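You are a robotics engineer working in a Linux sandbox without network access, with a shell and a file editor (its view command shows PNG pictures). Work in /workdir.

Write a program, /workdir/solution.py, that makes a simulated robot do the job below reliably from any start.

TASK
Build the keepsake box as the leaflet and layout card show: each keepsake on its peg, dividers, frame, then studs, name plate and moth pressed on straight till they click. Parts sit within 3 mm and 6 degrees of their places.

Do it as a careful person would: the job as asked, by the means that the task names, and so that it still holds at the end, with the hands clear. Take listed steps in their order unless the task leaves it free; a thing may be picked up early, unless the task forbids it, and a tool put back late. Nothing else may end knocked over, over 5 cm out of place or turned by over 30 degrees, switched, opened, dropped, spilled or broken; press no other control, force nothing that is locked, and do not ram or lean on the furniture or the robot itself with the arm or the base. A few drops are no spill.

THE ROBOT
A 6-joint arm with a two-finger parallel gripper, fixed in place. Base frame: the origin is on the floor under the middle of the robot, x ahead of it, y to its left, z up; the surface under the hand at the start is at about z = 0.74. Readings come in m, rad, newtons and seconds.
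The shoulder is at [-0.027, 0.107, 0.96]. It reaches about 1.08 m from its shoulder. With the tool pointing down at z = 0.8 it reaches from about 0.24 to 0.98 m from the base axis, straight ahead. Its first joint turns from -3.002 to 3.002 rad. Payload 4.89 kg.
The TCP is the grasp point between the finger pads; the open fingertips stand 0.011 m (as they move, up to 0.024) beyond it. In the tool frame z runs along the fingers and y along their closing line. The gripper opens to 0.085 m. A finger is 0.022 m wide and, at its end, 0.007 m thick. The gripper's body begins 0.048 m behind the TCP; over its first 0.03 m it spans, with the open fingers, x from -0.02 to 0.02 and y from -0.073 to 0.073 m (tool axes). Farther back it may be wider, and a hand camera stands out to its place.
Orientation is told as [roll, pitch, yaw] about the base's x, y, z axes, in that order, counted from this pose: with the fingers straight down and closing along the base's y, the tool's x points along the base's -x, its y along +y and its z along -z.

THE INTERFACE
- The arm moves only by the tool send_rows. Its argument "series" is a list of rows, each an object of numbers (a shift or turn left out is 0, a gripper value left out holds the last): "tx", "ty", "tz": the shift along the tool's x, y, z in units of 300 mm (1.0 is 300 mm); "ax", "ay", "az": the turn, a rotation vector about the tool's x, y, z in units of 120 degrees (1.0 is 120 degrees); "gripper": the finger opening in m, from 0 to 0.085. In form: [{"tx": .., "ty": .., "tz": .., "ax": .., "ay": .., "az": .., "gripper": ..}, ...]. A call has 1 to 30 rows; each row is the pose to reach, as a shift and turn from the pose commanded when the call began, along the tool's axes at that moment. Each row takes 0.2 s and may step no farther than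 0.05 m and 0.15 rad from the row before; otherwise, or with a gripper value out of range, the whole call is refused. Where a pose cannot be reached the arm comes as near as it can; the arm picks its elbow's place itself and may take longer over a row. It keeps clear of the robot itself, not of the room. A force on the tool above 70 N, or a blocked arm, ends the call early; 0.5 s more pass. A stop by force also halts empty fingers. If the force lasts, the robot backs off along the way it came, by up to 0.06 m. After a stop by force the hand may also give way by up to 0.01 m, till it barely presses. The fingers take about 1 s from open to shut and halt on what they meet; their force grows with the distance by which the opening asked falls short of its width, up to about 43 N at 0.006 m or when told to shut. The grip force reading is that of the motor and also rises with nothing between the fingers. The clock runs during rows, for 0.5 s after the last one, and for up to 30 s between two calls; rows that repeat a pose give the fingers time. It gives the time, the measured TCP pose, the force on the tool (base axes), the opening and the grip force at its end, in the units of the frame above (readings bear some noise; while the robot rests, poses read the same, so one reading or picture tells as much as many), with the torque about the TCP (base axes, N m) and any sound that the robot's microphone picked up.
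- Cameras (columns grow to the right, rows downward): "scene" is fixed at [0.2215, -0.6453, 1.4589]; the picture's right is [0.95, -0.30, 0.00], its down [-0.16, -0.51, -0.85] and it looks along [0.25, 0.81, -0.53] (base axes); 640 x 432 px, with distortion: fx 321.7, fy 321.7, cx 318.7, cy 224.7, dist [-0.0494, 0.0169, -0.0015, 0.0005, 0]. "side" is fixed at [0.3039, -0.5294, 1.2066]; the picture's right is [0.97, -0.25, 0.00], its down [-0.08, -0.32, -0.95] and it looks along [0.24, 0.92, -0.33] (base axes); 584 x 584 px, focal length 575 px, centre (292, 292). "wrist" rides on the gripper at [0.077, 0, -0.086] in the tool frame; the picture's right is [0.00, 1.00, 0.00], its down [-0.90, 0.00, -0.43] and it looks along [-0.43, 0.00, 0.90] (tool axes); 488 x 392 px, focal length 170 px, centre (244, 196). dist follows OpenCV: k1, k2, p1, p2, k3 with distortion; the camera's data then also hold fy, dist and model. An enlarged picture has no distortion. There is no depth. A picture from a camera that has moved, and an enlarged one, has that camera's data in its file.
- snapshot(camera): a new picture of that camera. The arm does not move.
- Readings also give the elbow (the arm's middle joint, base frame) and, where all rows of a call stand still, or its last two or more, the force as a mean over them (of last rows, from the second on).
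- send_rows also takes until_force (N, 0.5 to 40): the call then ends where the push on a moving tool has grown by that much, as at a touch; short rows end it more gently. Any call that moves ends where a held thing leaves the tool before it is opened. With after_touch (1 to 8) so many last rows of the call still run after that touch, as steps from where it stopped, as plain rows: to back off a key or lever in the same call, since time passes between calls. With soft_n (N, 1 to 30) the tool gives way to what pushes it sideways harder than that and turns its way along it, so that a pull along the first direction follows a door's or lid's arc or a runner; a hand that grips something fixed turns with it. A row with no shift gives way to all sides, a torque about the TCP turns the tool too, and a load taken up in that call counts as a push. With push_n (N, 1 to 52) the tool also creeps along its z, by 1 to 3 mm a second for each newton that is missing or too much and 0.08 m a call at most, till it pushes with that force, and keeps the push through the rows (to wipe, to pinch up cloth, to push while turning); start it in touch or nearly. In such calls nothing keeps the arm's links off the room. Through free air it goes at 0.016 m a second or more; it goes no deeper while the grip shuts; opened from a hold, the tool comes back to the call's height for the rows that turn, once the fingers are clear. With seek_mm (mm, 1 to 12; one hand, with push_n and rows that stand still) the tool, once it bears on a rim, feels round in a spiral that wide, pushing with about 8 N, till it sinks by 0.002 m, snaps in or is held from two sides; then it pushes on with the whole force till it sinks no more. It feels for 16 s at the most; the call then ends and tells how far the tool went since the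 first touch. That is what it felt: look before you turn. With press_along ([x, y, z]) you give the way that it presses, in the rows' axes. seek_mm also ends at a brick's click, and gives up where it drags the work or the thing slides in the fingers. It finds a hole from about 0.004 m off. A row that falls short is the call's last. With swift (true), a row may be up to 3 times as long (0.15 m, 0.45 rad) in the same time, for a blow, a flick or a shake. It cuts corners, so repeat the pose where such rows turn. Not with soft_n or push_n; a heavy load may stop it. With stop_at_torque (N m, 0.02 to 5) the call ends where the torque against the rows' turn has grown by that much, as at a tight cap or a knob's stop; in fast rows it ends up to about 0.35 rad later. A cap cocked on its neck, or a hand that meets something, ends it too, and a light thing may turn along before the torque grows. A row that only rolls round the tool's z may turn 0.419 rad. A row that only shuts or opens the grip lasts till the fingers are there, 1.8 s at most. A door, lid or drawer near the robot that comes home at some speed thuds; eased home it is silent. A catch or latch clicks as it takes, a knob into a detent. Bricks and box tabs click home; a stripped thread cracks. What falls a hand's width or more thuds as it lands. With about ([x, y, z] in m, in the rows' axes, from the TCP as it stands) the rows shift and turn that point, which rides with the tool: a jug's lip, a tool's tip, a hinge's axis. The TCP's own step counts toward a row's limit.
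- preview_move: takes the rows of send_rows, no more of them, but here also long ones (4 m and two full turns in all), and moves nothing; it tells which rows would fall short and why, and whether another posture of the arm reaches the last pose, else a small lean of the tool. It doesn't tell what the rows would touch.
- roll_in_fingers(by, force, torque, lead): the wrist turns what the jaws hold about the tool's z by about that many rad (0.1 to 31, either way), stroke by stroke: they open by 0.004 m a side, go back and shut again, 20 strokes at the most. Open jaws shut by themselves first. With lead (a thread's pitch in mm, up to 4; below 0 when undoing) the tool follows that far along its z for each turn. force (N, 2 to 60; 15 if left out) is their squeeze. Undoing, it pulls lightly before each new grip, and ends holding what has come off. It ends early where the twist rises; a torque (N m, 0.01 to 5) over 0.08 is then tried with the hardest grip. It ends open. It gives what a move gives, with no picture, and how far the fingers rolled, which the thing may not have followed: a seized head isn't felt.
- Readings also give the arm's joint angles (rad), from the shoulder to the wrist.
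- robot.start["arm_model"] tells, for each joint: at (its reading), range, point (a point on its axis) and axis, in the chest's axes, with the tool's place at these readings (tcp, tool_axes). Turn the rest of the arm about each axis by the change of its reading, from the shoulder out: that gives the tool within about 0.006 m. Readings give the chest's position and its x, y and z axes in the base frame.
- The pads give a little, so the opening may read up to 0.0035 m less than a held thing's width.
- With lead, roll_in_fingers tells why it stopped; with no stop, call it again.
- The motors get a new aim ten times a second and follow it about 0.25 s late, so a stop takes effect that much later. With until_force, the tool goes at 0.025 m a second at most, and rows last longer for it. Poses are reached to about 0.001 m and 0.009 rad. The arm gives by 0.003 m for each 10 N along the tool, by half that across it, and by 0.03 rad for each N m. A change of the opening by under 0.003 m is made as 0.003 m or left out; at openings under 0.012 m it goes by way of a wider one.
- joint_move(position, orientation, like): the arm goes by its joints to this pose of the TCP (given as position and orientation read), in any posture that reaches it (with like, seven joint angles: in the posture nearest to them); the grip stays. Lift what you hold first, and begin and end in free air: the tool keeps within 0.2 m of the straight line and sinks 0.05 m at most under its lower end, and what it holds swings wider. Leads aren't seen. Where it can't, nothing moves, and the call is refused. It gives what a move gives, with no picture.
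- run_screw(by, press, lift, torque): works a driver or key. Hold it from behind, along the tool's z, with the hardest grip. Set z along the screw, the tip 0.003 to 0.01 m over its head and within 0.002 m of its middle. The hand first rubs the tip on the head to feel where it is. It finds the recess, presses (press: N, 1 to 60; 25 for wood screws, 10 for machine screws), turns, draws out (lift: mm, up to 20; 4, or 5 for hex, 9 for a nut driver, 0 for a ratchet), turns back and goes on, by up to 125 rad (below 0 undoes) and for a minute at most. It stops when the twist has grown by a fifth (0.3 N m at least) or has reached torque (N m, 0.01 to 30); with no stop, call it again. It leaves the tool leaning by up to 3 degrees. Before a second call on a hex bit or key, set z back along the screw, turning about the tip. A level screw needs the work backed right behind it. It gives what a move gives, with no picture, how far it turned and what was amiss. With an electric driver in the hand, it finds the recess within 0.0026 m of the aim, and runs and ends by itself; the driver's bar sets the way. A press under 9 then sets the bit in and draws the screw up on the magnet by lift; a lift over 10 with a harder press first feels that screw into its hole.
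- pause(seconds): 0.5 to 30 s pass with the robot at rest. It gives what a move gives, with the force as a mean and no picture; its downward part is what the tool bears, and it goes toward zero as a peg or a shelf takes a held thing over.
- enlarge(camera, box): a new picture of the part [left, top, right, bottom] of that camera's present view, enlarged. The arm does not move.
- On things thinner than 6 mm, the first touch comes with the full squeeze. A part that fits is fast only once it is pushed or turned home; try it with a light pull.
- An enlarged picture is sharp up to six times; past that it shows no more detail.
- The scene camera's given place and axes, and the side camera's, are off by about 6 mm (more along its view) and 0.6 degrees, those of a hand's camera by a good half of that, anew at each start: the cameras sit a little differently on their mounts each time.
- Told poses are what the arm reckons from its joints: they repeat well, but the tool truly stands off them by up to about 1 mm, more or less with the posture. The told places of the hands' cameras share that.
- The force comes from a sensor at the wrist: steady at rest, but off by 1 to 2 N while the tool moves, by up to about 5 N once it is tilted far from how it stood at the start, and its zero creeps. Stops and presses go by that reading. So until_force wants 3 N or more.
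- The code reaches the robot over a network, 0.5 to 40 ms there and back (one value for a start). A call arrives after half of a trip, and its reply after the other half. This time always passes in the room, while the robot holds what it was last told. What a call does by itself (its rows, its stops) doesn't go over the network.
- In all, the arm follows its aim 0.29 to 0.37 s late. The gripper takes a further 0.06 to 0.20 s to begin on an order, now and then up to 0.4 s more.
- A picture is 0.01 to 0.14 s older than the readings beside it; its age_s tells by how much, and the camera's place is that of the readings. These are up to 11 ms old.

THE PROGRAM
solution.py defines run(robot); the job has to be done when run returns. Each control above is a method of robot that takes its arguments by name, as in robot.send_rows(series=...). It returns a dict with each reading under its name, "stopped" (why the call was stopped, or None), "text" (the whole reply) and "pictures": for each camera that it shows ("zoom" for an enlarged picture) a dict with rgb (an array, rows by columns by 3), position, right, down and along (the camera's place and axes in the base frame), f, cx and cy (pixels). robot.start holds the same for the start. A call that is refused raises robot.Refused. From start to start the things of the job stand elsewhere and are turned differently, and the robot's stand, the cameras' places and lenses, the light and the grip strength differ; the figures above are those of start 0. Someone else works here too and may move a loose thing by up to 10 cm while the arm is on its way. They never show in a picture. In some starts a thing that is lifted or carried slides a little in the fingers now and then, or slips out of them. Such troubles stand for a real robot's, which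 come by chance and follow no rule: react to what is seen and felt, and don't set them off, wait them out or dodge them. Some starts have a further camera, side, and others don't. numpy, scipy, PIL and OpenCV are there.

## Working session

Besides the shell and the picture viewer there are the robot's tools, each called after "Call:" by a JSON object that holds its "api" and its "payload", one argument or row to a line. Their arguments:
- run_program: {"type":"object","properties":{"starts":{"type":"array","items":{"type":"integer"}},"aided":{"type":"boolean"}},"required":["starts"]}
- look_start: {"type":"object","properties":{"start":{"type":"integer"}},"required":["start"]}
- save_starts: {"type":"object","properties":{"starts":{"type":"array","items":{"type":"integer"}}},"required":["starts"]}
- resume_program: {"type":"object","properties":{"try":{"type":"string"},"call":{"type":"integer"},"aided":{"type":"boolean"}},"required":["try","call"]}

Start 0 reads:
time_s: 0.0
position: [0.4285, 0.4718, 1.0547]
orientation: [0.0, 0.0, 0.002]
ft_force: [0.0, 0.0, 0.0]
ft_torque: [0.0, 0.0, 0.0]
finger_gap: 0.0853
grasp_force: 0.0
joint angles: [0.682, 0.236, 0.0, 1.532, 1.768, 1.571, 0.681]
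elbow: [0.132, 0.0681, 1.373]
chest position: [0.0001, 0.0001, 0.96]
chest axes: [[1.0, 0.0004, 0.0], [-0.0004, 1.0, 0.0], [0.0, 0.0, 1.0]]
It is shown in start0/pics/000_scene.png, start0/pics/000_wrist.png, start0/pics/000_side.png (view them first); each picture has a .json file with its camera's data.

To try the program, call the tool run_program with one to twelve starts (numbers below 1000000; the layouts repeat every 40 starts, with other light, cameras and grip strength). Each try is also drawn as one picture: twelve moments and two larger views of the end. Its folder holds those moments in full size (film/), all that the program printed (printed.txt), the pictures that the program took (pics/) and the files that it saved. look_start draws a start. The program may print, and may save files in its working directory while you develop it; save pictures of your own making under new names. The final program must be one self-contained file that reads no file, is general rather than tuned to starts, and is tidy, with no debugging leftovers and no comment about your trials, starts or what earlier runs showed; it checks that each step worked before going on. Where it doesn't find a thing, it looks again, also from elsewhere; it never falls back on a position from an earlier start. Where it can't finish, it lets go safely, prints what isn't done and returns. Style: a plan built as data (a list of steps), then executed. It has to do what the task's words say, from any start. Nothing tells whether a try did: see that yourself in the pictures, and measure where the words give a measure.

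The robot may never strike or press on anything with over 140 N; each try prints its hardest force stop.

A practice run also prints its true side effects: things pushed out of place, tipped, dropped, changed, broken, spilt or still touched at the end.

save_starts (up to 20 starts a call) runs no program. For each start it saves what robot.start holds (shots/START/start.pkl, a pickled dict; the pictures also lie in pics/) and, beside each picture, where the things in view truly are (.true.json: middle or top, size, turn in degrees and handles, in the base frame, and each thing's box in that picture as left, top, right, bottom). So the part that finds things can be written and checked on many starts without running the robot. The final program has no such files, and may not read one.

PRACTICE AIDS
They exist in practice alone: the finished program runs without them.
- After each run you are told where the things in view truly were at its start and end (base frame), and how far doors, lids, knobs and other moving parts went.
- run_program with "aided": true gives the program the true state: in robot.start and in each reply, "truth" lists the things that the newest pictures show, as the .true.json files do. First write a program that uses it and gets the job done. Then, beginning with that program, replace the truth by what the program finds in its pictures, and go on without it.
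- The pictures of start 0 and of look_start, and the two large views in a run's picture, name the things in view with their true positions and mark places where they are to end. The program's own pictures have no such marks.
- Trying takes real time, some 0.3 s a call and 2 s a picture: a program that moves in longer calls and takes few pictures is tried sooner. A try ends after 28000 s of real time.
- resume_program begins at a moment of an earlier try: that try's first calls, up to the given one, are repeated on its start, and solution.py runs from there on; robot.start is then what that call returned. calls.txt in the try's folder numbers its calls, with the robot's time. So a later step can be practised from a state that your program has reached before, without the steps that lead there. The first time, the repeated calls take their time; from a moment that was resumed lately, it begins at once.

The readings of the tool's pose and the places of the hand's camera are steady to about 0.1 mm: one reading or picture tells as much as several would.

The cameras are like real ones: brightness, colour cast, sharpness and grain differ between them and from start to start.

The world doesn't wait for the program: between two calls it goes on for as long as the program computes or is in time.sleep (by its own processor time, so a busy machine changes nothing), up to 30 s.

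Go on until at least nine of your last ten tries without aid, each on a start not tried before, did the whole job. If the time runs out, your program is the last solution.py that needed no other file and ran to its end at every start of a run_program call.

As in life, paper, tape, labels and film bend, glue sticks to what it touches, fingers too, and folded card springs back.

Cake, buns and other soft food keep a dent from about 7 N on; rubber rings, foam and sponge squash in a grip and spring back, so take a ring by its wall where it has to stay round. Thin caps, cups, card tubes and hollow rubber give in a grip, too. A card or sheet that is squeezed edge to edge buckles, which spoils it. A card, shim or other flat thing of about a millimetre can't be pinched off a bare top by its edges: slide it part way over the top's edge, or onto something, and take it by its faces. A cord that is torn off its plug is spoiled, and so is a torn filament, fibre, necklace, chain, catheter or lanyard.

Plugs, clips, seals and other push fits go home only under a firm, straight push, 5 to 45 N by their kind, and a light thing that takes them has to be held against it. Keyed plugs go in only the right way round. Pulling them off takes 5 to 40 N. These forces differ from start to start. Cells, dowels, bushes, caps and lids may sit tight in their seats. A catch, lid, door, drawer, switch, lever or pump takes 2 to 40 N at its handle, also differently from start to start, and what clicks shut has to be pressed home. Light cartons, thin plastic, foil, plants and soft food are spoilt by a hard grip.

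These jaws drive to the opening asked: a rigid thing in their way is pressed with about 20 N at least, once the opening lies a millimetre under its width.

```bash
cd /workdir; ls -laR . | head -50; cat start0/pics/*.json; nproc; free -g
```

```text
.:
total 16
drwxr-xr-x  4 agent agent 4096 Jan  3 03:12 .
drwxr-xr-x 22 root  root  4096 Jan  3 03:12 ..
drwxr-xr-x  2 agent agent 4096 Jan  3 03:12 pics
drwxr-xr-x  3 agent agent 4096 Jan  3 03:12 start0

./pics:
total 8
drwxr-xr-x 2 agent agent 4096 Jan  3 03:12 .
drwxr-xr-x 4 agent agent 4096 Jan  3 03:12 ..

./start0:
total 12
drwxr-xr-x 3 agent agent 4096 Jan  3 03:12 .
drwxr-xr-x 4 agent agent 4096 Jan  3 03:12 ..
drwxr-xr-x 2 agent agent 4096 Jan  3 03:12 pics

./start0/pics:
total 1180
drwxr-xr-x 2 agent agent   4096 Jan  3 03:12 .
drwxr-xr-x 3 agent agent   4096 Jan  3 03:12 ..
-rw-r--r-- 1 agent agent    278 Jan  1  1970 000_scene.json
-rw-r--r-- 1 agent agent 395456 Jan  1  1970 000_scene.png
-rw-r--r-- 1 agent agent    195 Jan  1  1970 000_side.json
-rw-r--r-- 1 agent agent 498013 Jan  1  1970 000_side.png
-rw-r--r-- 1 agent agent    197 Jan  1  1970 000_wrist.json
-rw-r--r-- 1 agent agent 288049 Jan  1  1970 000_wrist.png
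{"position": [0.2215, -0.6453, 1.4589], "right": [0.9539, -0.3002, 0.0], "down": [-0.1598, -0.5077, -0.8466], "along": [0.2542, 0.8076, -0.5322], "f": 321.7, "cx": 318.7, "cy": 224.7, "fy": 321.7, "dist": [-0.0494, 0.0169, -0.0015, 0.0005, 0], "model": "radial", "age_s": 0.031}{"position": [0.3039, -0.5294, 1.2066], "right": [0.968, -0.251, 0.0], "down": [-0.0819, -0.316, -0.9452], "along": [0.2372, 0.915, -0.3264], "f": 574.6, "cx": 292.0, "cy": 292.0, "age_s": 0.037}{"position": [0.3513, 0.4722, 1.1417], "right": [-0.0011, 1.0, -0.0007], "down": [0.9027, 0.0012, 0.4303], "along": [0.4303, -0.0001, -0.9027], "f": 169.5, "cx": 244.0, "cy": 196.0, "age_s": 0.036}2
               total        used        free      shared  buff/cache   available
Mem:               3           0           3           0           0           3
Swap:              0           0           0
```

View /workdir/start0/pics/000_scene.png

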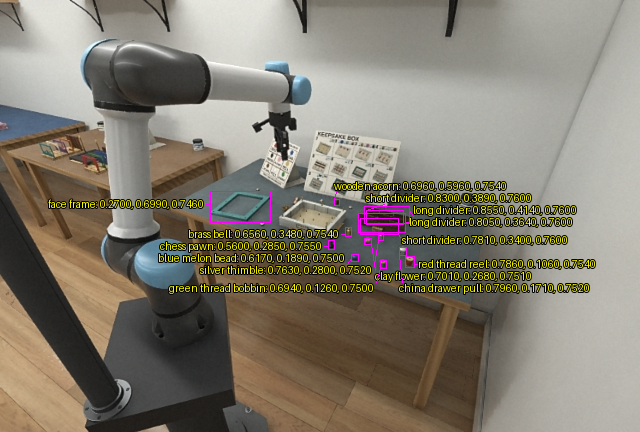

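View /workdir/start0/pics/000_wrist.png

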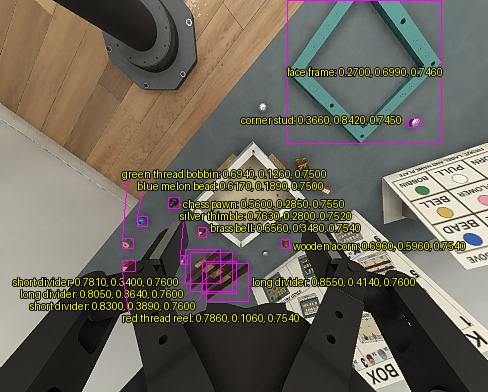

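View /workdir/start0/pics/000_side.png

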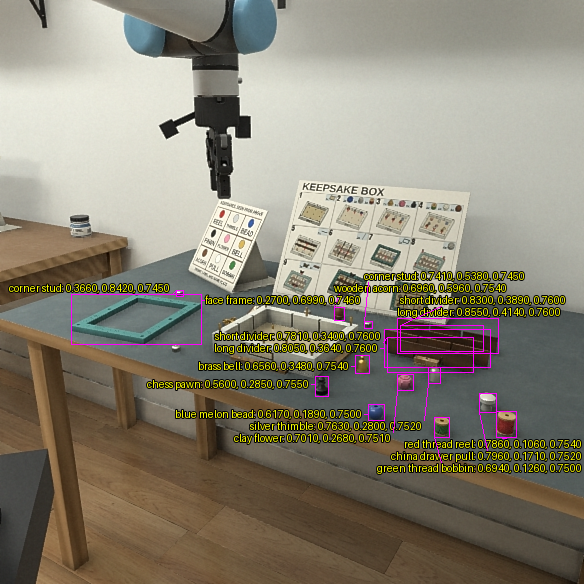

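Call:
{"api": "save_starts", "payload": {
  "starts": [0,1,2,3,4,5,6,7,8,9,10,11,12,13,14,15,16,17,18,19]
}}

```text
shots/0: start.pkl, pics/000_scene.true.json, pics/000_wrist.true.json, pics/000_side.true.json
shots/1: start.pkl, pics/000_scene.true.json, pics/000_wrist.true.json, pics/000_side.true.json
shots/2: start.pkl, pics/000_scene.true.json, pics/000_wrist.true.json, pics/000_side.true.json
shots/3: start.pkl, pics/000_scene.true.json, pics/000_wrist.true.json, pics/000_side.true.json
shots/4: start.pkl, pics/000_scene.true.json, pics/000_wrist.true.json, pics/000_side.true.json
shots/5: start.pkl, pics/000_scene.true.json, pics/000_wrist.true.json, pics/000_side.true.json
shots/6: start.pkl, pics/000_scene.true.json, pics/000_wrist.true.json, pics/000_side.true.json
shots/7: start.pkl, pics/000_scene.true.json, pics/000_wrist.true.json, pics/000_side.true.json
shots/8: start.pkl, pics/000_scene.true.json, pics/000_wrist.true.json, pics/000_side.true.json
shots/9: start.pkl, pics/000_scene.true.json, pics/000_wrist.true.json, pics/000_side.true.json
shots/10: start.pkl, pics/000_scene.true.json, pics/000_wrist.true.json, pics/000_side.true.json
shots/11: start.pkl, pics/000_scene.true.json, pics/000_wrist.true.json, pics/000_side.true.json
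shots/12: start.pkl, pics/000_scene.true.json, pics/000_wrist.true.json, pics/000_side.true.json
shots/13: start.pkl, pics/000_scene.true.json, pics/000_wrist.true.json, pics/000_side.true.json
shots/14: start.pkl, pics/000_scene.true.json, pics/000_wrist.true.json, pics/000_side.true.json
shots/15: start.pkl, pics/000_scene.true.json, pics/000_wrist.true.json, pics/000_side.true.json
shots/16: start.pkl, pics/000_scene.true.json, pics/000_wrist.true.json, pics/000_side.true.json
shots/17: start.pkl, pics/000_scene.true.json, pics/000_wrist.true.json, pics/000_side.true.json
shots/18: start.pkl, pics/000_scene.true.json, pics/000_wrist.true.json, pics/000_side.true.json
shots/19: start.pkl, pics/000_scene.true.json, pics/000_wrist.true.json, pics/000_side.true.json
```

```bash
cd /workdir; ls -R shots | head -30; cat shots/0/pics/*true.json; python3 -V; pip list 2>/dev/null
```

```text
shots:
0
1
10
11
12
13
14
15
16
17
18
19
2
3
4
5
6
7
8
9

shots/0:
pics
start.pkl

shots/0/pics:
000_scene.json
000_scene.png
000_scene.true.json
{"time_s": 0.0, "things": [{"name": "long divider", "centre": [0.805, 0.364, 0.76], "size": [0.199, 0.003, 0.031], "yaw": -45.0, "tilt": 0, "foot_top_z": [0.745, 0.776], "box": [358, 213, 405, 232]}, {"name": "short divider", "centre": [0.781, 0.34, 0.76], "size": [0.159, 0.003, 0.031], "yaw": -45.0, "tilt": 0, "foot_top_z": [0.745, 0.776], "box": [360, 218, 398, 234]}, {"name": "long divider", "centre": [0.855, 0.414, 0.76], "size": [0.199, 0.003, 0.031], "yaw": -45.0, "tilt": 0, "foot_top_z": [0.745, 0.776], "box": [364, 206, 409, 223]}, {"name": "short divider", "centre": [0.83, 0.389, 0.76], "size": [0.159, 0.003, 0.031], "yaw": -45.0, "tilt": 0, "foot_top_z": [0.745, 0.776], "box": [366, 210, 403, 224]}, {"name": "red thread reel", "centre":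 [0.786, 0.106, 0.754], "size": [0.024, 0.024, 0.028], "yaw": -2.0, "tilt": 0, "foot_top_z": [0.74, 0.768], "box": [405, 256, 414, 267]}, {"name": "silver thimble", "centre": [0.763, 0.28, 0.752], "size": [0.02, 0.02, 0.023], "yaw": -10.0, "tilt": 0, "foot_top_z": [0.74, 0.763], "box": [378, 233, 383, 240]}, {"name": "blue melon bead", "centre": [0.617, 0.189, 0.75], "size": [0.024, 0.024, 0.02], "yaw": 100.0, "tilt": 0, "foot_top_z": [0.74, 0.76], "box": [351, 254, 358, 261]}, {"name": "chess pawn", "centre": [0.56, 0.285, 0.755], "size": [0.022, 0.022, 0.029], "yaw": -172.0, "tilt": 0, "foot_top_z": [0.74, 0.769], "box": [328, 240, 334, 249]}, {"name": "clay flower", "centre": [0.701, 0.268, 0.751], "size": [0.024, 0.024, 0.023], "yaw": -169.0, "tilt": 0, "foot_top_z": [0.74, 0.763], "box": [364, 238, 371, 244]}, {"name": "brass bell", "centre": [0.656, 0.348, 0.754], "size": [0.024, 0.024, 0.028], "yaw": -34.0, "tilt": 0, "foot_top_z": [0.74, 0.768], "box": [345, 227, 351, 236]}, {"name": "wooden acorn", "centre": [0.696, 0.596, 0.754], "size": [0.022, 0.022, 0.027], "yaw": -41.0, "tilt": 0, "foot_top_z": [0.74, 0.767], "box": [334, 199, 339, 205]}, {"name": "china drawer pull", "centre": [0.796, 0.171, 0.752], "size": [0.024, 0.024, 0.025], "yaw": -158.0, "tilt": 0, "foot_top_z": [0.74, 0.765], "box": [399, 247, 406, 255]}, {"name": "green thread bobbin", "centre": [0.694, 0.126, 0.75], "size": [0.02, 0.02, 0.021], "yaw": -178.0, "tilt": 0, "foot_top_z": [0.74, 0.761], "box": [380, 260, 386, 268]}, {"name": "face frame", "centre": [0.27, 0.699, 0.746], "size": [0.222, 0.182, 0.012], "yaw": 54.0, "tilt": 0, "foot_top_z": [0.74, 0.752], "box": [210, 191, 270, 222]}, {"name": "corner stud", "centre": [0.366, 0.842, 0.745], "size": [0.016, 0.016, 0.011], "yaw": 40.0, "tilt":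 0, "foot_top_z": [0.74, 0.751]}, {"name": "corner stud", "centre": [0.741, 0.538, 0.745], "size": [0.016, 0.016, 0.011], "yaw": 121.0, "tilt": 0, "foot_top_z": [0.74, 0.751]}]}{"time_s": 0.0, "things": [{"name": "long divider", "centre": [0.805, 0.364, 0.76], "size": [0.199, 0.003, 0.031], "yaw": -45.0, "tilt": 0, "foot_top_z": [0.745, 0.776], "box": [384, 329, 490, 367]}, {"name": "short divider", "centre": [0.781, 0.34, 0.76], "size": [0.159, 0.003, 0.031], "yaw": -45.0, "tilt": 0, "foot_top_z": [0.745, 0.776], "box": [387, 337, 473, 372]}, {"name": "long divider", "centre": [0.855, 0.414, 0.76], "size": [0.199, 0.003, 0.031], "yaw": -45.0, "tilt": 0, "foot_top_z": [0.745, 0.776], "box": [397, 318, 498, 353]}, {"name": "short divider", "centre": [0.83, 0.389, 0.76], "size": [0.159, 0.003, 0.031], "yaw": -45.0, "tilt": 0, "foot_top_z": [0.745, 0.776], "box": [400, 325, 483, 351]}, {"name": "red thread reel", "centre": [0.786, 0.106, 0.754], "size": [0.024, 0.024, 0.028], "yaw": -2.0, "tilt": 0, "foot_top_z": [0.74, 0.768], "box": [496, 411, 516, 437]}, {"name": "silver thimble", "centre": [0.763, 0.28, 0.752], "size": [0.02, 0.02, 0.023], "yaw": -10.0, "tilt": 0, "foot_top_z": [0.74, 0.763], "box": [428, 367, 440, 383]}, {"name": "blue melon bead", "centre": [0.617, 0.189, 0.75], "size": [0.024, 0.024, 0.02], "yaw": 100.0, "tilt": 0, "foot_top_z": [0.74, 0.76], "box": [368, 404, 384, 420]}, {"name": "chess pawn", "centre": [0.56, 0.285, 0.755], "size": [0.022, 0.022, 0.029], "yaw": -172.0, "tilt": 0, "foot_top_z": [0.74, 0.769], "box": [315, 376, 328, 396]}, {"name": "clay flower", "centre": [0.701, 0.268, 0.751], "size": [0.024, 0.024, 0.023], "yaw": -169.0, "tilt": 0, "foot_top_z": [0.74, 0.763], "box": [397, 374, 413, 390]}, {"name": "brass bell", "centre": [0.656,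 0.348, 0.754], "size": [0.024, 0.024, 0.028], "yaw": -34.0, "tilt": 0, "foot_top_z": [0.74, 0.768], "box": [355, 355, 369, 373]}, {"name": "wooden acorn", "centre": [0.696, 0.596, 0.754], "size": [0.022, 0.022, 0.027], "yaw": -41.0, "tilt": 0, "foot_top_z": [0.74, 0.767], "box": [334, 307, 344, 320]}, {"name": "china drawer pull", "centre": [0.796, 0.171, 0.752], "size": [0.024, 0.024, 0.025], "yaw": -158.0, "tilt": 0, "foot_top_z": [0.74, 0.765], "box": [479, 393, 496, 412]}, {"name": "green thread bobbin", "centre": [0.694, 0.126, 0.75], "size": [0.02, 0.02, 0.021], "yaw": -178.0, "tilt": 0, "foot_top_z": [0.74, 0.761], "box": [434, 417, 449, 437]}, {"name": "face frame", "centre": [0.27, 0.699, 0.746], "size": [0.222, 0.182, 0.012], "yaw": 54.0, "tilt": 0, "foot_top_z": [0.74, 0.752], "box": [71, 294, 201, 344]}, {"name": "corner stud", "centre": [0.366, 0.842, 0.745], "size": [0.016, 0.016, 0.011], "yaw": 40.0, "tilt": 0, "foot_top_z": [0.74, 0.751], "box": [176, 290, 183, 296]}, {"name": "corner stud", "centre": [0.741, 0.538, 0.745], "size": [0.016, 0.016, 0.011], "yaw": 121.0, "tilt": 0, "foot_top_z": [0.74, 0.751], "box": [364, 321, 372, 328]}]}{"time_s": 0.0, "things": [{"name": "long divider", "centre": [0.805, 0.364, 0.76], "size": [0.199, 0.003, 0.031], "yaw": -45.0, "tilt": 0, "foot_top_z": [0.745, 0.776], "box": [190, 252, 232, 291]}, {"name": "short divider", "centre": [0.781, 0.34, 0.76], "size": [0.159, 0.003, 0.031], "yaw": -45.0, "tilt": 0, "foot_top_z": [0.745, 0.776], "box": [185, 249, 220, 283]}, {"name": "long divider", "centre": [0.855, 0.414, 0.76], "size": [0.199, 0.003, 0.031], "yaw": -45.0, "tilt": 0, "foot_top_z": [0.745, 0.776], "box": [206, 263, 248, 301]}, {"name": "short divider", "centre": [0.83, 0.389, 0.76], "size": [0.159, 0.003, 0.031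], "yaw": -45.0, "tilt": 0, "foot_top_z": [0.745, 0.776], "box": [202, 261, 236, 293]}, {"name": "red thread reel", "centre": [0.786, 0.106, 0.754], "size": [0.024, 0.024, 0.028], "yaw": -2.0, "tilt": 0, "foot_top_z": [0.74, 0.768], "box": [122, 260, 135, 271]}, {"name": "silver thimble", "centre": [0.763, 0.28, 0.752], "size": [0.02, 0.02, 0.023], "yaw": -10.0, "tilt": 0, "foot_top_z": [0.74, 0.763], "box": [180, 255, 187, 264]}, {"name": "blue melon bead", "centre": [0.617, 0.189, 0.75], "size": [0.024, 0.024, 0.02], "yaw": 100.0, "tilt": 0, "foot_top_z": [0.74, 0.76], "box": [137, 216, 147, 226]}, {"name": "chess pawn", "centre": [0.56, 0.285, 0.755], "size": [0.022, 0.022, 0.029], "yaw": -172.0, "tilt": 0, "foot_top_z": [0.74, 0.769], "box": [168, 197, 179, 208]}, {"name": "clay flower", "centre": [0.701, 0.268, 0.751], "size": [0.024, 0.024, 0.023], "yaw": -169.0, "tilt": 0, "foot_top_z": [0.74, 0.763]}, {"name": "brass bell", "centre": [0.656, 0.348, 0.754], "size": [0.024, 0.024, 0.028], "yaw": -34.0, "tilt": 0, "foot_top_z": [0.74, 0.768], "box": [198, 227, 206, 237]}, {"name": "wooden acorn", "centre": [0.696, 0.596, 0.754], "size": [0.022, 0.022, 0.027], "yaw": -41.0, "tilt": 0, "foot_top_z": [0.74, 0.767], "box": [281, 239, 289, 248]}, {"name": "china drawer pull", "centre": [0.796, 0.171, 0.752], "size": [0.024, 0.024, 0.025], "yaw": -158.0, "tilt": 0, "foot_top_z": [0.74, 0.765]}, {"name": "green thread bobbin", "centre": [0.694, 0.126, 0.75], "size": [0.02, 0.02, 0.021], "yaw": -178.0, "tilt": 0, "foot_top_z": [0.74, 0.761], "box": [122, 238, 133, 248]}, {"name": "face frame", "centre": [0.27, 0.699, 0.746], "size": [0.222, 0.182, 0.012], "yaw": 54.0, "tilt": 0, "foot_top_z": [0.74, 0.752], "box": [287, 0, 441, 143]}, {"name": "corner stud", "centre": [0.366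, 0.842, 0.745], "size": [0.016, 0.016, 0.011], "yaw": 40.0, "tilt": 0, "foot_top_z": [0.74, 0.751], "box": [408, 118, 420, 127]}, {"name": "corner stud", "centre": [0.741, 0.538, 0.745], "size": [0.016, 0.016, 0.011], "yaw": 121.0, "tilt": 0, "foot_top_z": [0.74, 0.751]}]}Python 3.13.15
```

```bash
cd /workdir; python3 -c "
import pickle, cv2, scipy, numpy, PIL
print(cv2.__version__, scipy.__version__, numpy.__version__)
s=pickle.load(open('shots/0/start.pkl','rb'))
for k,v in s.items():
    if k=='pictures':
        for c,p in v.items(): print(c,{a:(b.shape if a=='rgb' else b) for a,b in p.items()})
    else: print(k,v)
"; python3 -c "import torch" ; python3 -c "import sklearn"; python3 -c "import matplotlib"; which gcc g++ cc
cat > solution.py <<'E'
def run(robot):
    r=robot.enlarge(camera="side", box=[270,170,490,390])
    print(r['text'])
    r=robot.enlarge(camera="side", box=[290,175,390,275])
    r=robot.enlarge(camera="side", box=[375,180,475,280])
    r=robot.enlarge(camera="side", box=[275,235,375,335])
    r=robot.enlarge(camera="side", box=[365,240,465,340])
    r=robot.enlarge(camera="side", box=[180,195,280,295])
    r=robot.enlarge(camera="side", box=[205,250,365,410])
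    r=robot.enlarge(camera="side", box=[360,290,520,450])
    r=robot.enlarge(camera="wrist", box=[200,130,340,260])
    print({k:v for k,v in r.items() if k!='pictures'})
    print({k:(v.shape if k=='rgb' else v) for k,v in r['pictures']['zoom'].items()})
E
```

```text
4.12.0 1.16.1 2.3.5
stopped None
text time_s: 0.0
position: [0.4285, 0.4718, 1.0547]
orientation: [0.0, 0.0, 0.002]
ft_force: [0.0, 0.0, 0.0]
ft_torque: [0.0, 0.0, 0.0]
finger_gap: 0.0853
grasp_force: 0.0
joint angles: [0.682, 0.236, 0.0, 1.532, 1.768, 1.571, 0.681]
elbow: [0.132, 0.0681, 1.373]
chest position: [0.0001, 0.0001, 0.96]
chest axes: [[1.0, 0.0004, 0.0], [-0.0004, 1.0, 0.0], [0.0, 0.0, 1.0]]
time_s 0.0
position [0.4285, 0.4718, 1.0547]
orientation [0.0, 0.0, 0.002]
ft_force [0.0, 0.0, 0.0]
ft_torque [0.0, 0.0, 0.0]
finger_gap 0.0853
grasp_force 0.0
joint angles [0.682, 0.236, 0.0, 1.532, 1.768, 1.571, 0.681]
elbow [0.132, 0.0681, 1.373]
chest position [0.0001, 0.0001, 0.96]
chest axes [[1.0, 0.0004, 0.0], [-0.0004, 1.0, 0.0], [0.0, 0.0, 1.0]]
scene {'position': array([ 0.2215, -0.6453,  1.4589]), 'right': array([ 0.9539, -0.3002,  0.    ]), 'down': array([-0.1598, -0.5077, -0.8466]), 'along': array([ 0.2542,  0.8076, -0.5322]), 'f': 321.7, 'cx': 318.7, 'cy': 224.7, 'fy': 321.7, 'dist': array([-0.0494,  0.0169, -0.0015,  0.0005,  0.    ]), 'model': 'radial', 'age_s': 0.031, 'rgb': (432, 640, 3)}
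wrist {'position': array([0.3513, 0.4722, 1.1417]), 'right': array([-1.1e-03,  1.0e+00, -7.0e-04]), 'down': array([0.9027, 0.0012, 0.4303]), 'along': array([ 4.303e-01, -1.000e-04, -9.027e-01]), 'f': 169.5, 'cx': 244.0, 'cy': 196.0, 'age_s': 0.036, 'rgb': (392, 488, 3)}
side {'position': array([ 0.3039, -0.5294,  1.2066]), 'right': array([ 0.968, -0.251,  0.   ]), 'down': array([-0.0819, -0.316 , -0.9452]), 'along': array([ 0.2372,  0.915 , -0.3264]), 'f': 574.6, 'cx': 292.0, 'cy': 292.0, 'age_s': 0.037, 'rgb': (584, 584, 3)}
arm_model {'at': [0.68207, 0.23492, 0.0, 1.5324, 1.76715, 1.57097, 0.68068], 'range': [[-2.96706, 2.96706], [-1.65806, 1.95477], [0.0, 0.0], [0.03491, 2.86234], [-1.15192, 4.76475], [-2.96706, 2.96706], [-3.05433, 3.05433]], 'point': [[0.06, 0.0, 0.0], [-0.027, 0.1071, 0.0], [-0.027, 0.1071, 0.0], [0.1324, 0.0678, 0.4133], [0.4308, 0.3101, 0.3368], [0.3508, 0.4087, 0.3368], [0.4284, 0.4717, 0.2368]], 'axis': [[0.0, 0.0, 1.0], [-0.6303, 0.7763, 0.0], [0.0, 0.0, 0.0], [-0.6303, 0.7763, 0.0], [0.6303, -0.7763, 0.0], [-0.7763, -0.6303, 0.0], [0.0001, -0.0002, -1.0]], 'slides': [False, False, False, False, False, False, False], 'tcp': [0.4284, 0.4717, 0.0948], 'tool_axes': [[-1.0, -0.0013, -0.0001], [-0.0013, 1.0, -0.0002], [0.0001, -0.0002, -1.0]]}Traceback (most recent call last):
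  File "<string>", line 1, in <module>
    import torch
ModuleNotFoundError: No module named 'torch'
Traceback (most recent call last):
  File "<string>", line 1, in <module>
    import sklearn
ModuleNotFoundError: No module named 'sklearn'
Traceback (most recent call last):
  File "<string>", line 1, in <module>
    import matplotlib
ModuleNotFoundError: No module named 'matplotlib'
which: no gcc in (/usr/local/sbin:/usr/local/bin:/usr/sbin:/usr/bin:/sbin:/bin)
which: no g++ in (/usr/local/sbin:/usr/local/bin:/usr/sbin:/usr/bin:/sbin:/bin)
which: no cc in (/usr/local/sbin:/usr/local/bin:/usr/sbin:/usr/bin:/sbin:/bin)
```

Call:
{"api": "run_program", "payload": {
  "starts": [0],
  "aided": true
}}

```text
start 0: the program ran to its end; ended at 0 s after 9 calls; force stops 0; side effects: none; picture: runs/002_start0/film.png
truly, at the start (base frame, m): long divider middle [0.805, 0.364, 0.76], turned -45.0 degrees; short divider middle [0.781, 0.34, 0.76], turned -45.0 degrees; long divider middle [0.855, 0.414, 0.76], turned -45.0 degrees; short divider middle [0.83, 0.389, 0.76], turned -45.0 degrees; red thread reel middle [0.786, 0.106, 0.754], turned -2.0 degrees; silver thimble middle [0.763, 0.28, 0.752], turned -10.0 degrees; blue melon bead middle [0.617, 0.189, 0.75], turned 100.0 degrees; chess pawn middle [0.56, 0.285, 0.755], turned -172.0 degrees; clay flower middle [0.701, 0.268, 0.751], turned -169.0 degrees; brass bell middle [0.656, 0.348, 0.754], turned -34.0 degrees; wooden acorn middle [0.696, 0.596, 0.754], turned -41.0 degrees; china drawer pull middle [0.796, 0.171, 0.752], turned -158.0 degrees; green thread bobbin middle [0.694, 0.126, 0.75], turned -178.0 degrees; face frame middle [0.27, 0.699, 0.746], turned 54.0 degrees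; corner stud middle [0.366, 0.842, 0.745], turned 40.0 degrees; corner stud middle [0.741, 0.538, 0.745], turned 121.0 degrees
truly, at the end (base frame, m): long divider middle [0.805, 0.364, 0.76], turned -45.0 degrees; short divider middle [0.781, 0.34, 0.76], turned -45.0 degrees; long divider middle [0.855, 0.414, 0.76], turned -45.0 degrees; short divider middle [0.83, 0.389, 0.76], turned -45.0 degrees; red thread reel middle [0.786, 0.106, 0.754], turned -2.0 degrees; silver thimble middle [0.763, 0.28, 0.752], turned -10.0 degrees; blue melon bead middle [0.617, 0.189, 0.75], turned 100.0 degrees; chess pawn middle [0.56, 0.285, 0.755], turned -172.0 degrees; clay flower middle [0.701, 0.268, 0.751], turned -169.0 degrees; brass bell middle [0.656, 0.348, 0.754], turned -34.0 degrees; wooden acorn middle [0.696, 0.596, 0.754], turned -41.0 degrees; china drawer pull middle [0.796, 0.171, 0.752], turned -158.0 degrees; green thread bobbin middle [0.694, 0.126, 0.75], turned -178.0 degrees; face frame middle [0.27, 0.699, 0.746], turned 54.0 degrees; corner stud middle [0.366, 0.842, 0.745], turned 40.0 degrees; corner stud middle [0.636, 0.637, 0.745], turned -133.0 degrees
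, 0.031], 'yaw': -45.0, 'tilt': 0, 'foot_top_z': [0.745, 0.776]}, {'name': 'short divider', 'centre': [0.781, 0.34, 0.76], 'size': [0.159, 0.003, 0.031], 'yaw': -45.0, 'tilt': 0, 'foot_top_z': [0.745, 0.776]}, {'name': 'long divider', 'centre': [0.855, 0.414, 0.76], 'size': [0.199, 0.003, 0.031], 'yaw': -45.0, 'tilt': 0, 'foot_top_z': [0.745, 0.776]}, {'name': 'short divider', 'centre': [0.83, 0.389, 0.76], 'size': [0.159, 0.003, 0.031], 'yaw': -45.0, 'tilt': 0, 'foot_top_z': [0.745, 0.776]}, {'name': 'red thread reel', 'centre': [0.786, 0.106, 0.754], 'size': [0.024, 0.024, 0.028], 'yaw': -2.0, 'tilt': 0, 'foot_top_z': [0.74, 0.768]}, {'name': 'silver thimble', 'centre': [0.763, 0.28, 0.752], 'size': [0.02, 0.02, 0.023], 'yaw': -10.0, 'tilt': 0, 'foot_top_z': [0.74, 0.763]}, {'name': 'blue melon bead', 'centre': [0.617, 0.189, 0.75], 'size': [0.024, 0.024, 0.02], 'yaw': 100.0, 'tilt': 0, 'foot_top_z': [0.74, 0.76]}, {'name': 'chess pawn', 'centre': [0.56, 0.285, 0.755], 'size': [0.022, 0.022, 0.029], 'yaw': -172.0, 'tilt': 0, 'foot_top_z': [0.74, 0.769]}, {'name': 'clay flower', 'centre': [0.701, 0.268, 0.751], 'size': [0.024, 0.024, 0.023], 'yaw': -169.0, 'tilt': 0, 'foot_top_z': [0.74, 0.763]}, {'name': 'brass bell', 'centre': [0.656, 0.348, 0.754], 'size': [0.024, 0.024, 0.028], 'yaw': -34.0, 'tilt': 0, 'foot_top_z': [0.74, 0.768]}, {'name': 'wooden acorn', 'centre': [0.696, 0.596, 0.754], 'size': [0.022, 0.022, 0.027], 'yaw': -41.0, 'tilt': 0, 'foot_top_z': [0.74, 0.767]}, {'name': 'china drawer pull', 'centre': [0.796, 0.171, 0.752], 'size': [0.024, 0.024, 0.025], 'yaw': -158.0, 'tilt': 0, 'foot_top_z': [0.74, 0.765]}, {'name': 'green thread bobbin', 'centre': [0.694, 0.126, 0.75], 'size': [0.02, 0.02, 0.021], 'yaw': -178.0, 'tilt': 0, 'foot_top_z': [0.74, 0.761]},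 {'name': 'face frame', 'centre': [0.27, 0.699, 0.746], 'size': [0.222, 0.182, 0.012], 'yaw': 54.0, 'tilt': 0, 'foot_top_z': [0.74, 0.752]}, {'name': 'corner stud', 'centre': [0.366, 0.842, 0.745], 'size': [0.016, 0.016, 0.011], 'yaw': 40.0, 'tilt': 0, 'foot_top_z': [0.74, 0.751]}, {'name': 'corner stud', 'centre': [0.636, 0.637, 0.745], 'size': [0.016, 0.016, 0.011], 'yaw': -133.0, 'tilt': 0, 'foot_top_z': [0.74, 0.751]}]}
{'position': array([0.3516, 0.4719, 1.1417]), 'right': array([-8.e-04,  1.e+00, -5.e-04]), 'down': array([9.028e-01, 9.000e-04, 4.302e-01]), 'along': array([ 4.302e-01, -1.000e-04, -9.028e-01]), 'f': 511.1, 'cx': 165.6, 'cy': 199.0, 'age_s': 0.029, 'rgb': (392, 488, 3)}
```

```bash
cd /workdir; ls -R runs/002_start0; cat runs/002_start0/printed.txt | cut -c1-400; cat runs/002_start0/calls.txt
```

```text
runs/002_start0:
calls.txt
film
film.png
pics
printed.txt
solution.py

runs/002_start0/film:
00_0s.png
01_0s.png
02_0s.png
03_0s.png
04_0s.png
05_0s.png
06_0s.png
07_0s.png
08_0s.png
09_0s.png
10_0s.png
11_0s.png

runs/002_start0/pics:
000_scene.json
000_scene.png
000_side.json
000_side.png
000_wrist.json
000_wrist.png
001_zoom.json
001_zoom.png
002_zoom.json
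002_zoom.png
003_zoom.json
003_zoom.png
004_zoom.json
004_zoom.png
005_zoom.json
005_zoom.png
006_zoom.json
006_zoom.png
007_zoom.json
007_zoom.png
008_zoom.json
008_zoom.png
009_zoom.json
009_zoom.png
2.65 times; it has an f, cx and cy of its own
{'stopped': None, 'text': '3.02 times; it has an f, cx and cy of its own', '3.02 times; it has an f, cx and cy of its own': '', 'truth': [{'name': 'long divider', 'centre': [0.805, 0.364, 0.76], 'size': [0.199, 0.003, 0.031], 'yaw': -45.0, 'tilt': 0, 'foot_top_z': [0.745, 0.776]}, {'name': 'short divider', 'centre': [0.781, 0.34, 0.76], 'size': [0.159, 0.003, 0.031], 'yaw': -45.0, 'tilt': 0, 'foot
{'position': array([0.3516, 0.4719, 1.1417]), 'right': array([-8.e-04,  1.e+00, -5.e-04]), 'down': array([9.028e-01, 9.000e-04, 4.302e-01]), 'along': array([ 4.302e-01, -1.000e-04, -9.028e-01]), 'f': 511.1, 'cx': 165.6, 'cy': 199.0, 'age_s': 0.029, 'rgb': (392, 488, 3)}
1 0.0 s enlarge
2 0.0 s enlarge
3 0.1 s enlarge
4 0.1 s enlarge
5 0.1 s enlarge
6 0.1 s enlarge
7 0.1 s enlarge
8 0.1 s enlarge
9 0.2 s enlarge
```

View /workdir/runs/002_start0/film.png

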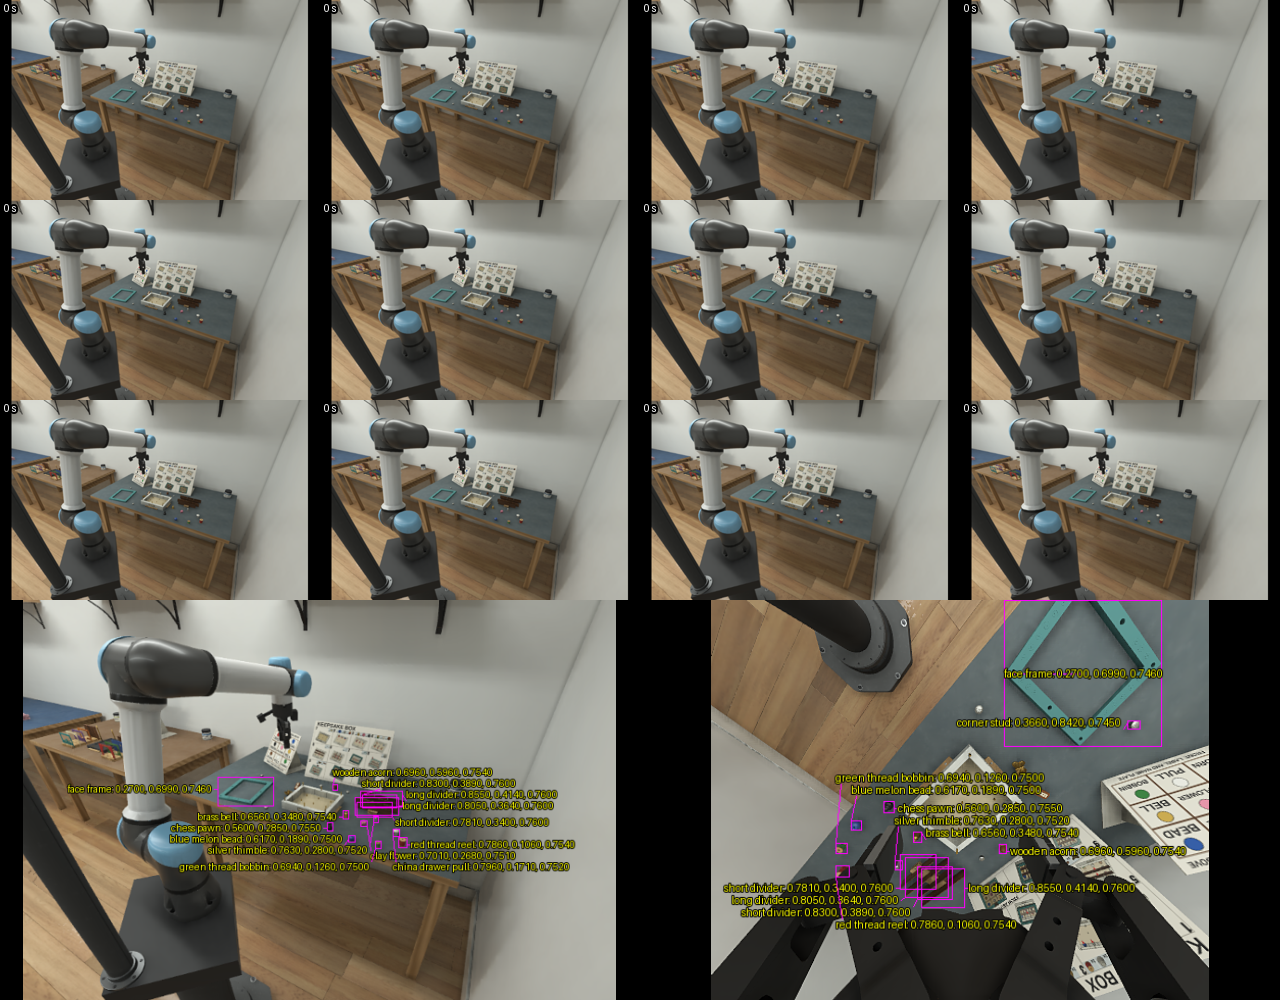

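```bash
cd /workdir; python3 -c "
import cv2,numpy as np
p='runs/002_start0/pics/'
im=[cv2.imread(p+'%03d_zoom.png'%i) for i in range(1,10)]
print([i.shape for i in im])
cv2.imwrite('pics/a.png',np.vstack([np.hstack(im[1:3]),np.hstack(im[3:5])]))
cv2.imwrite('pics/b.png',np.vstack([np.hstack([im[0],im[5]]),np.hstack(im[6:8])]))
"
```

```text
[(584, 584, 3), (584, 584, 3), (584, 584, 3), (584, 584, 3), (584, 584, 3), (584, 584, 3), (584, 584, 3), (584, 584, 3), (392, 488, 3)]
```

View /workdir/pics/a.png

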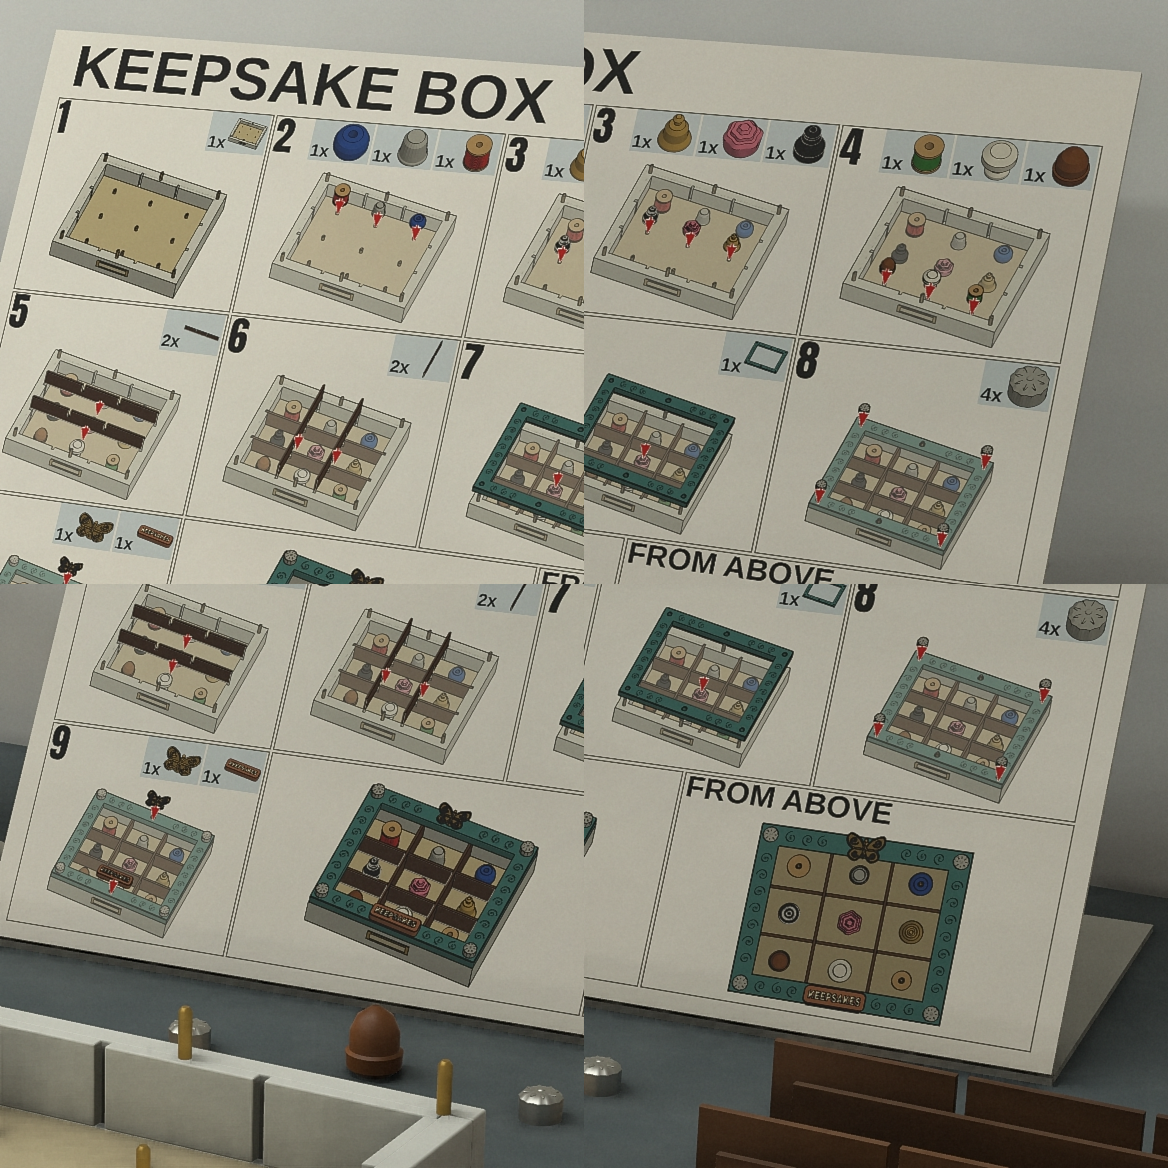

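View /workdir/pics/b.png

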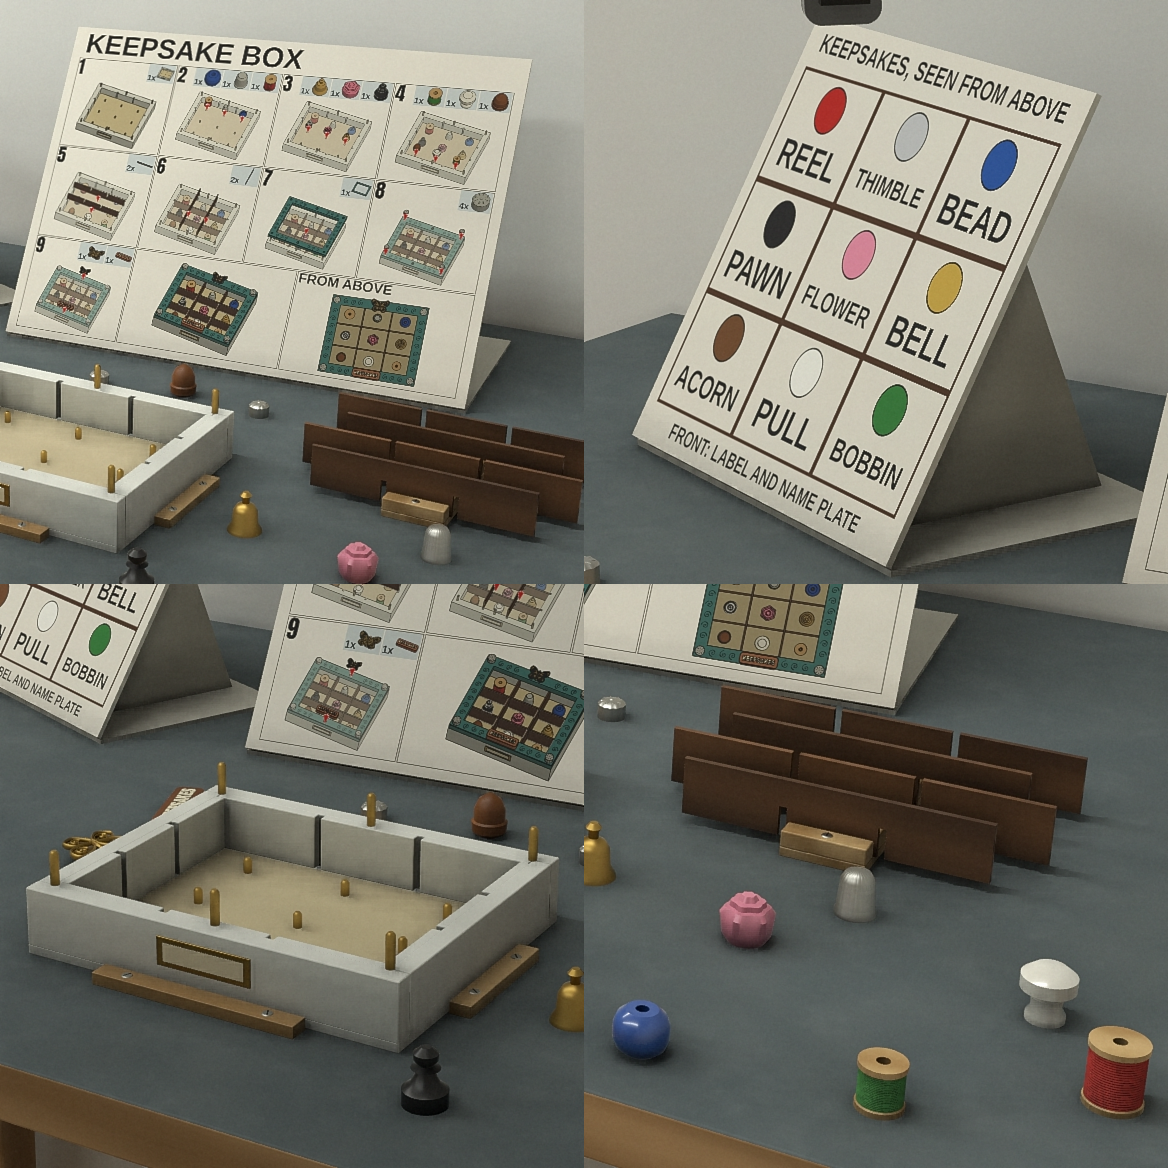

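```bash
cd /workdir; python3 -c "
import cv2,numpy as np,pickle,os
S=[pickle.load(open('shots/%d/start.pkl'%i,'rb')) for i in range(20)]
for i,s in enumerate(S): print(i,s['position'],s['orientation'],list(s['pictures']),s['joint angles'],s['chest position'],s['arm_model']['point'][1], s['pictures']['wrist']['f'], s['pictures']['wrist']['rgb'].shape, s['pictures']['wrist'].get('dist'))
for k in range(2):
  im=[cv2.cvtColor(s['pictures']['side']['rgb'],cv2.COLOR_RGB2BGR)[130:480] for s in S[k*10:k*10+9]]
  cv2.imwrite('pics/s%d.png'%k,np.vstack([np.hstack(im[i*3:i*3+3]) for i in range(3)]))
im=[cv2.cvtColor(s['pictures']['wrist']['rgb'],cv2.COLOR_RGB2BGR) for s in S[:12]]
cv2.imwrite('pics/w.png',np.vstack([np.hstack(im[i*4:i*4+4]) for i in range(3)]))
"
```

```text
0 [0.4285, 0.4718, 1.0547] [0.0, 0.0, 0.002] ['scene', 'wrist', 'side'] [0.682, 0.236, 0.0, 1.532, 1.768, 1.571, 0.681] [0.0001, 0.0001, 0.96] [-0.027, 0.1071, 0.0] 169.5 (392, 488, 3) None
1 [0.3553, 0.5383, 0.9871] [0.0, 0.0, -0.002] ['scene', 'wrist', 'side'] [0.85, 0.314, 0.0, 1.609, 1.923, 1.573, 0.852] [-0.0001, 0.0002, 0.9601] [-0.0436, 0.0911, 0.0] 169.5 (392, 488, 3) None
2 [0.2894, 0.5254, 1.0762] [0.0, 0.0, 0.0] ['scene', 'wrist', 'side'] [0.923, 0.166, 0.0, 1.562, 1.728, 1.571, 0.922] [-0.0001, -0.0, 0.9601] [-0.0501, 0.0833, 0.0] 169.5 (392, 488, 3) None
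3 [0.2887, 0.35, 1.0698] [-0.002, 0.002, 0.002] ['scene', 'wrist', 'side'] [0.667, -0.215, 0.0, 1.946, 1.73, 1.571, 0.665] [0.0001, -0.0, 0.9601] [-0.0253, 0.1085, 0.0] 169.5 (392, 488, 3) None
4 [0.3177, 0.5473, 0.9868] [0.0, 0.0, 0.002] ['scene', 'wrist', 'side'] [0.908, 0.293, 0.0, 1.637, 1.93, 1.571, 0.906] [0.0001, -0.0001, 0.96] [-0.0487, 0.085, 0.0] 169.5 (392, 488, 3) None
5 [0.429, 0.4318, 1.0712] [0.0, 0.0, 0.0] ['scene', 'wrist', 'side'] [0.627, 0.155, 0.0, 1.587, 1.742, 1.571, 0.627] [-0.0, 0.0002, 0.9599] [-0.0208, 0.1119, 0.0] 169.5 (392, 488, 3) None
6 [0.5409, 0.3305, 1.0327] [0.0, 0.0, 0.0] ['scene', 'wrist', 'side'] [0.37, 0.211, 0.0, 1.62, 1.829, 1.571, 0.37] [-0.0, 0.0, 0.9601] [0.01, 0.1286, 0.0] 169.5 (392, 488, 3) None
7 [0.4903, 0.3707, 1.0098] [0.0, 0.0, 0.0] ['scene', 'wrist', 'side'] [0.473, 0.19, 0.0, 1.705, 1.897, 1.571, 0.473] [-0.0, 0.0, 0.9599] [-0.0028, 0.1229, 0.0] 169.5 (392, 488, 3) None
8 [0.2738, -0.5002, 1.0122] [0.0, 0.0, 0.0] ['scene', 'wrist', 'side'] [-1.415, 0.133, 0.0, 1.768, 1.901, 1.571, -1.415] [0.0003, 0.0001, 0.9602] [0.1964, 0.0213, 0.0] 169.5 (392, 488, 3) None
9 [0.6252, 0.1661, 0.9918] [0.0, -0.002, -0.002] ['scene', 'wrist', 'side'] [0.056, 0.253, 0.0, 1.677, 1.93, 1.571, 0.058] [-0.0, 0.0001, 0.9601] [0.0523, 0.1378, 0.0] 169.5 (392, 488, 3) None
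10 [0.5534, 0.0782, 1.0252] [0.0, 0.0, 0.002] ['scene', 'wrist', 'side'] [-0.115, 0.017, 0.0, 1.859, 1.876, 1.571, -0.115] [-0.0001, 0.0001, 0.96] [0.0758, 0.1371, 0.0] 169.5 (392, 488, 3) None
11 [0.5803, 0.1155, 1.0265] [0.0, 0.0, 0.0] ['scene', 'wrist', 'side'] [-0.037, 0.096, 0.0, 1.772, 1.868, 1.571, -0.037] [-0.0, 0.0001, 0.9601] [0.065, 0.1379, 0.0] 169.5 (392, 488, 3) None
12 [0.5249, 0.3748, 1.0818] [0.0, 0.0, 0.0] ['scene', 'wrist', 'side'] [0.452, 0.222, 0.0, 1.48, 1.7, 1.571, 0.452] [0.0, -0.0001, 0.96] [-0.0003, 0.1241, 0.0] 169.5 (392, 488, 3) None
13 [0.5737, 0.2009, 1.0928] [0.0, 0.0, 0.0] ['scene', 'wrist', 'side'] [0.127, 0.108, 0.0, 1.585, 1.693, 1.571, 0.127] [-0.0002, 0.0001, 0.9599] [0.0425, 0.1369, 0.0] 169.5 (392, 488, 3) None
14 [0.5937, -0.1637, 1.0655] [0.0, 0.002, 0.002] ['scene', 'wrist', 'side'] [-0.541, 0.134, 0.0, 1.625, 1.759, 1.571, -0.541] [0.0001, -0.0001, 0.96] [0.131, 0.1183, 0.0] 169.5 (392, 488, 3) None
15 [0.0771, 0.5796, 1.0501] [-0.002, 0.0, 0.0] ['scene', 'wrist', 'side'] [1.307, 0.194, 0.0, 1.593, 1.785, 1.571, 1.309] [-0.0003, -0.0001, 0.9599] [-0.0733, 0.0358, 0.0] 169.5 (392, 488, 3) None
16 [0.5469, 0.123, 0.9893] [0.0, 0.0, 0.0] ['scene', 'wrist', 'side'] [-0.023, 0.054, 0.0, 1.918, 1.972, 1.571, -0.023] [-0.0002, -0.0001, 0.96] [0.0631, 0.138, 0.0] 169.5 (392, 488, 3) None
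17 [0.5255, 0.2851, 1.0773] [0.0, -0.002, 0.0] ['scene', 'wrist', 'side'] [0.302, 0.099, 0.0, 1.635, 1.737, 1.571, 0.302] [0.0001, -0.0001, 0.9599] [0.019, 0.1318, 0.0] 169.5 (392, 488, 3) None
18 [0.3622, 0.3604, 1.0458] [0.002, 0.0, 0.0] ['scene', 'wrist', 'side'] [0.583, -0.068, 0.0, 1.888, 1.819, 1.571, 0.585] [0.0, 0.0001, 0.96] [-0.016, 0.1152, 0.0] 169.5 (392, 488, 3) None
19 [0.5101, 0.2547, 1.0276] [0.002, 0.002, -0.003] ['scene', 'wrist', 'side'] [0.251, 0.058, 0.0, 1.81, 1.866, 1.569, 0.255] [-0.0002, 0.0, 0.9601] [0.0256, 0.1336, 0.0] 169.5 (392, 488, 3) None
```

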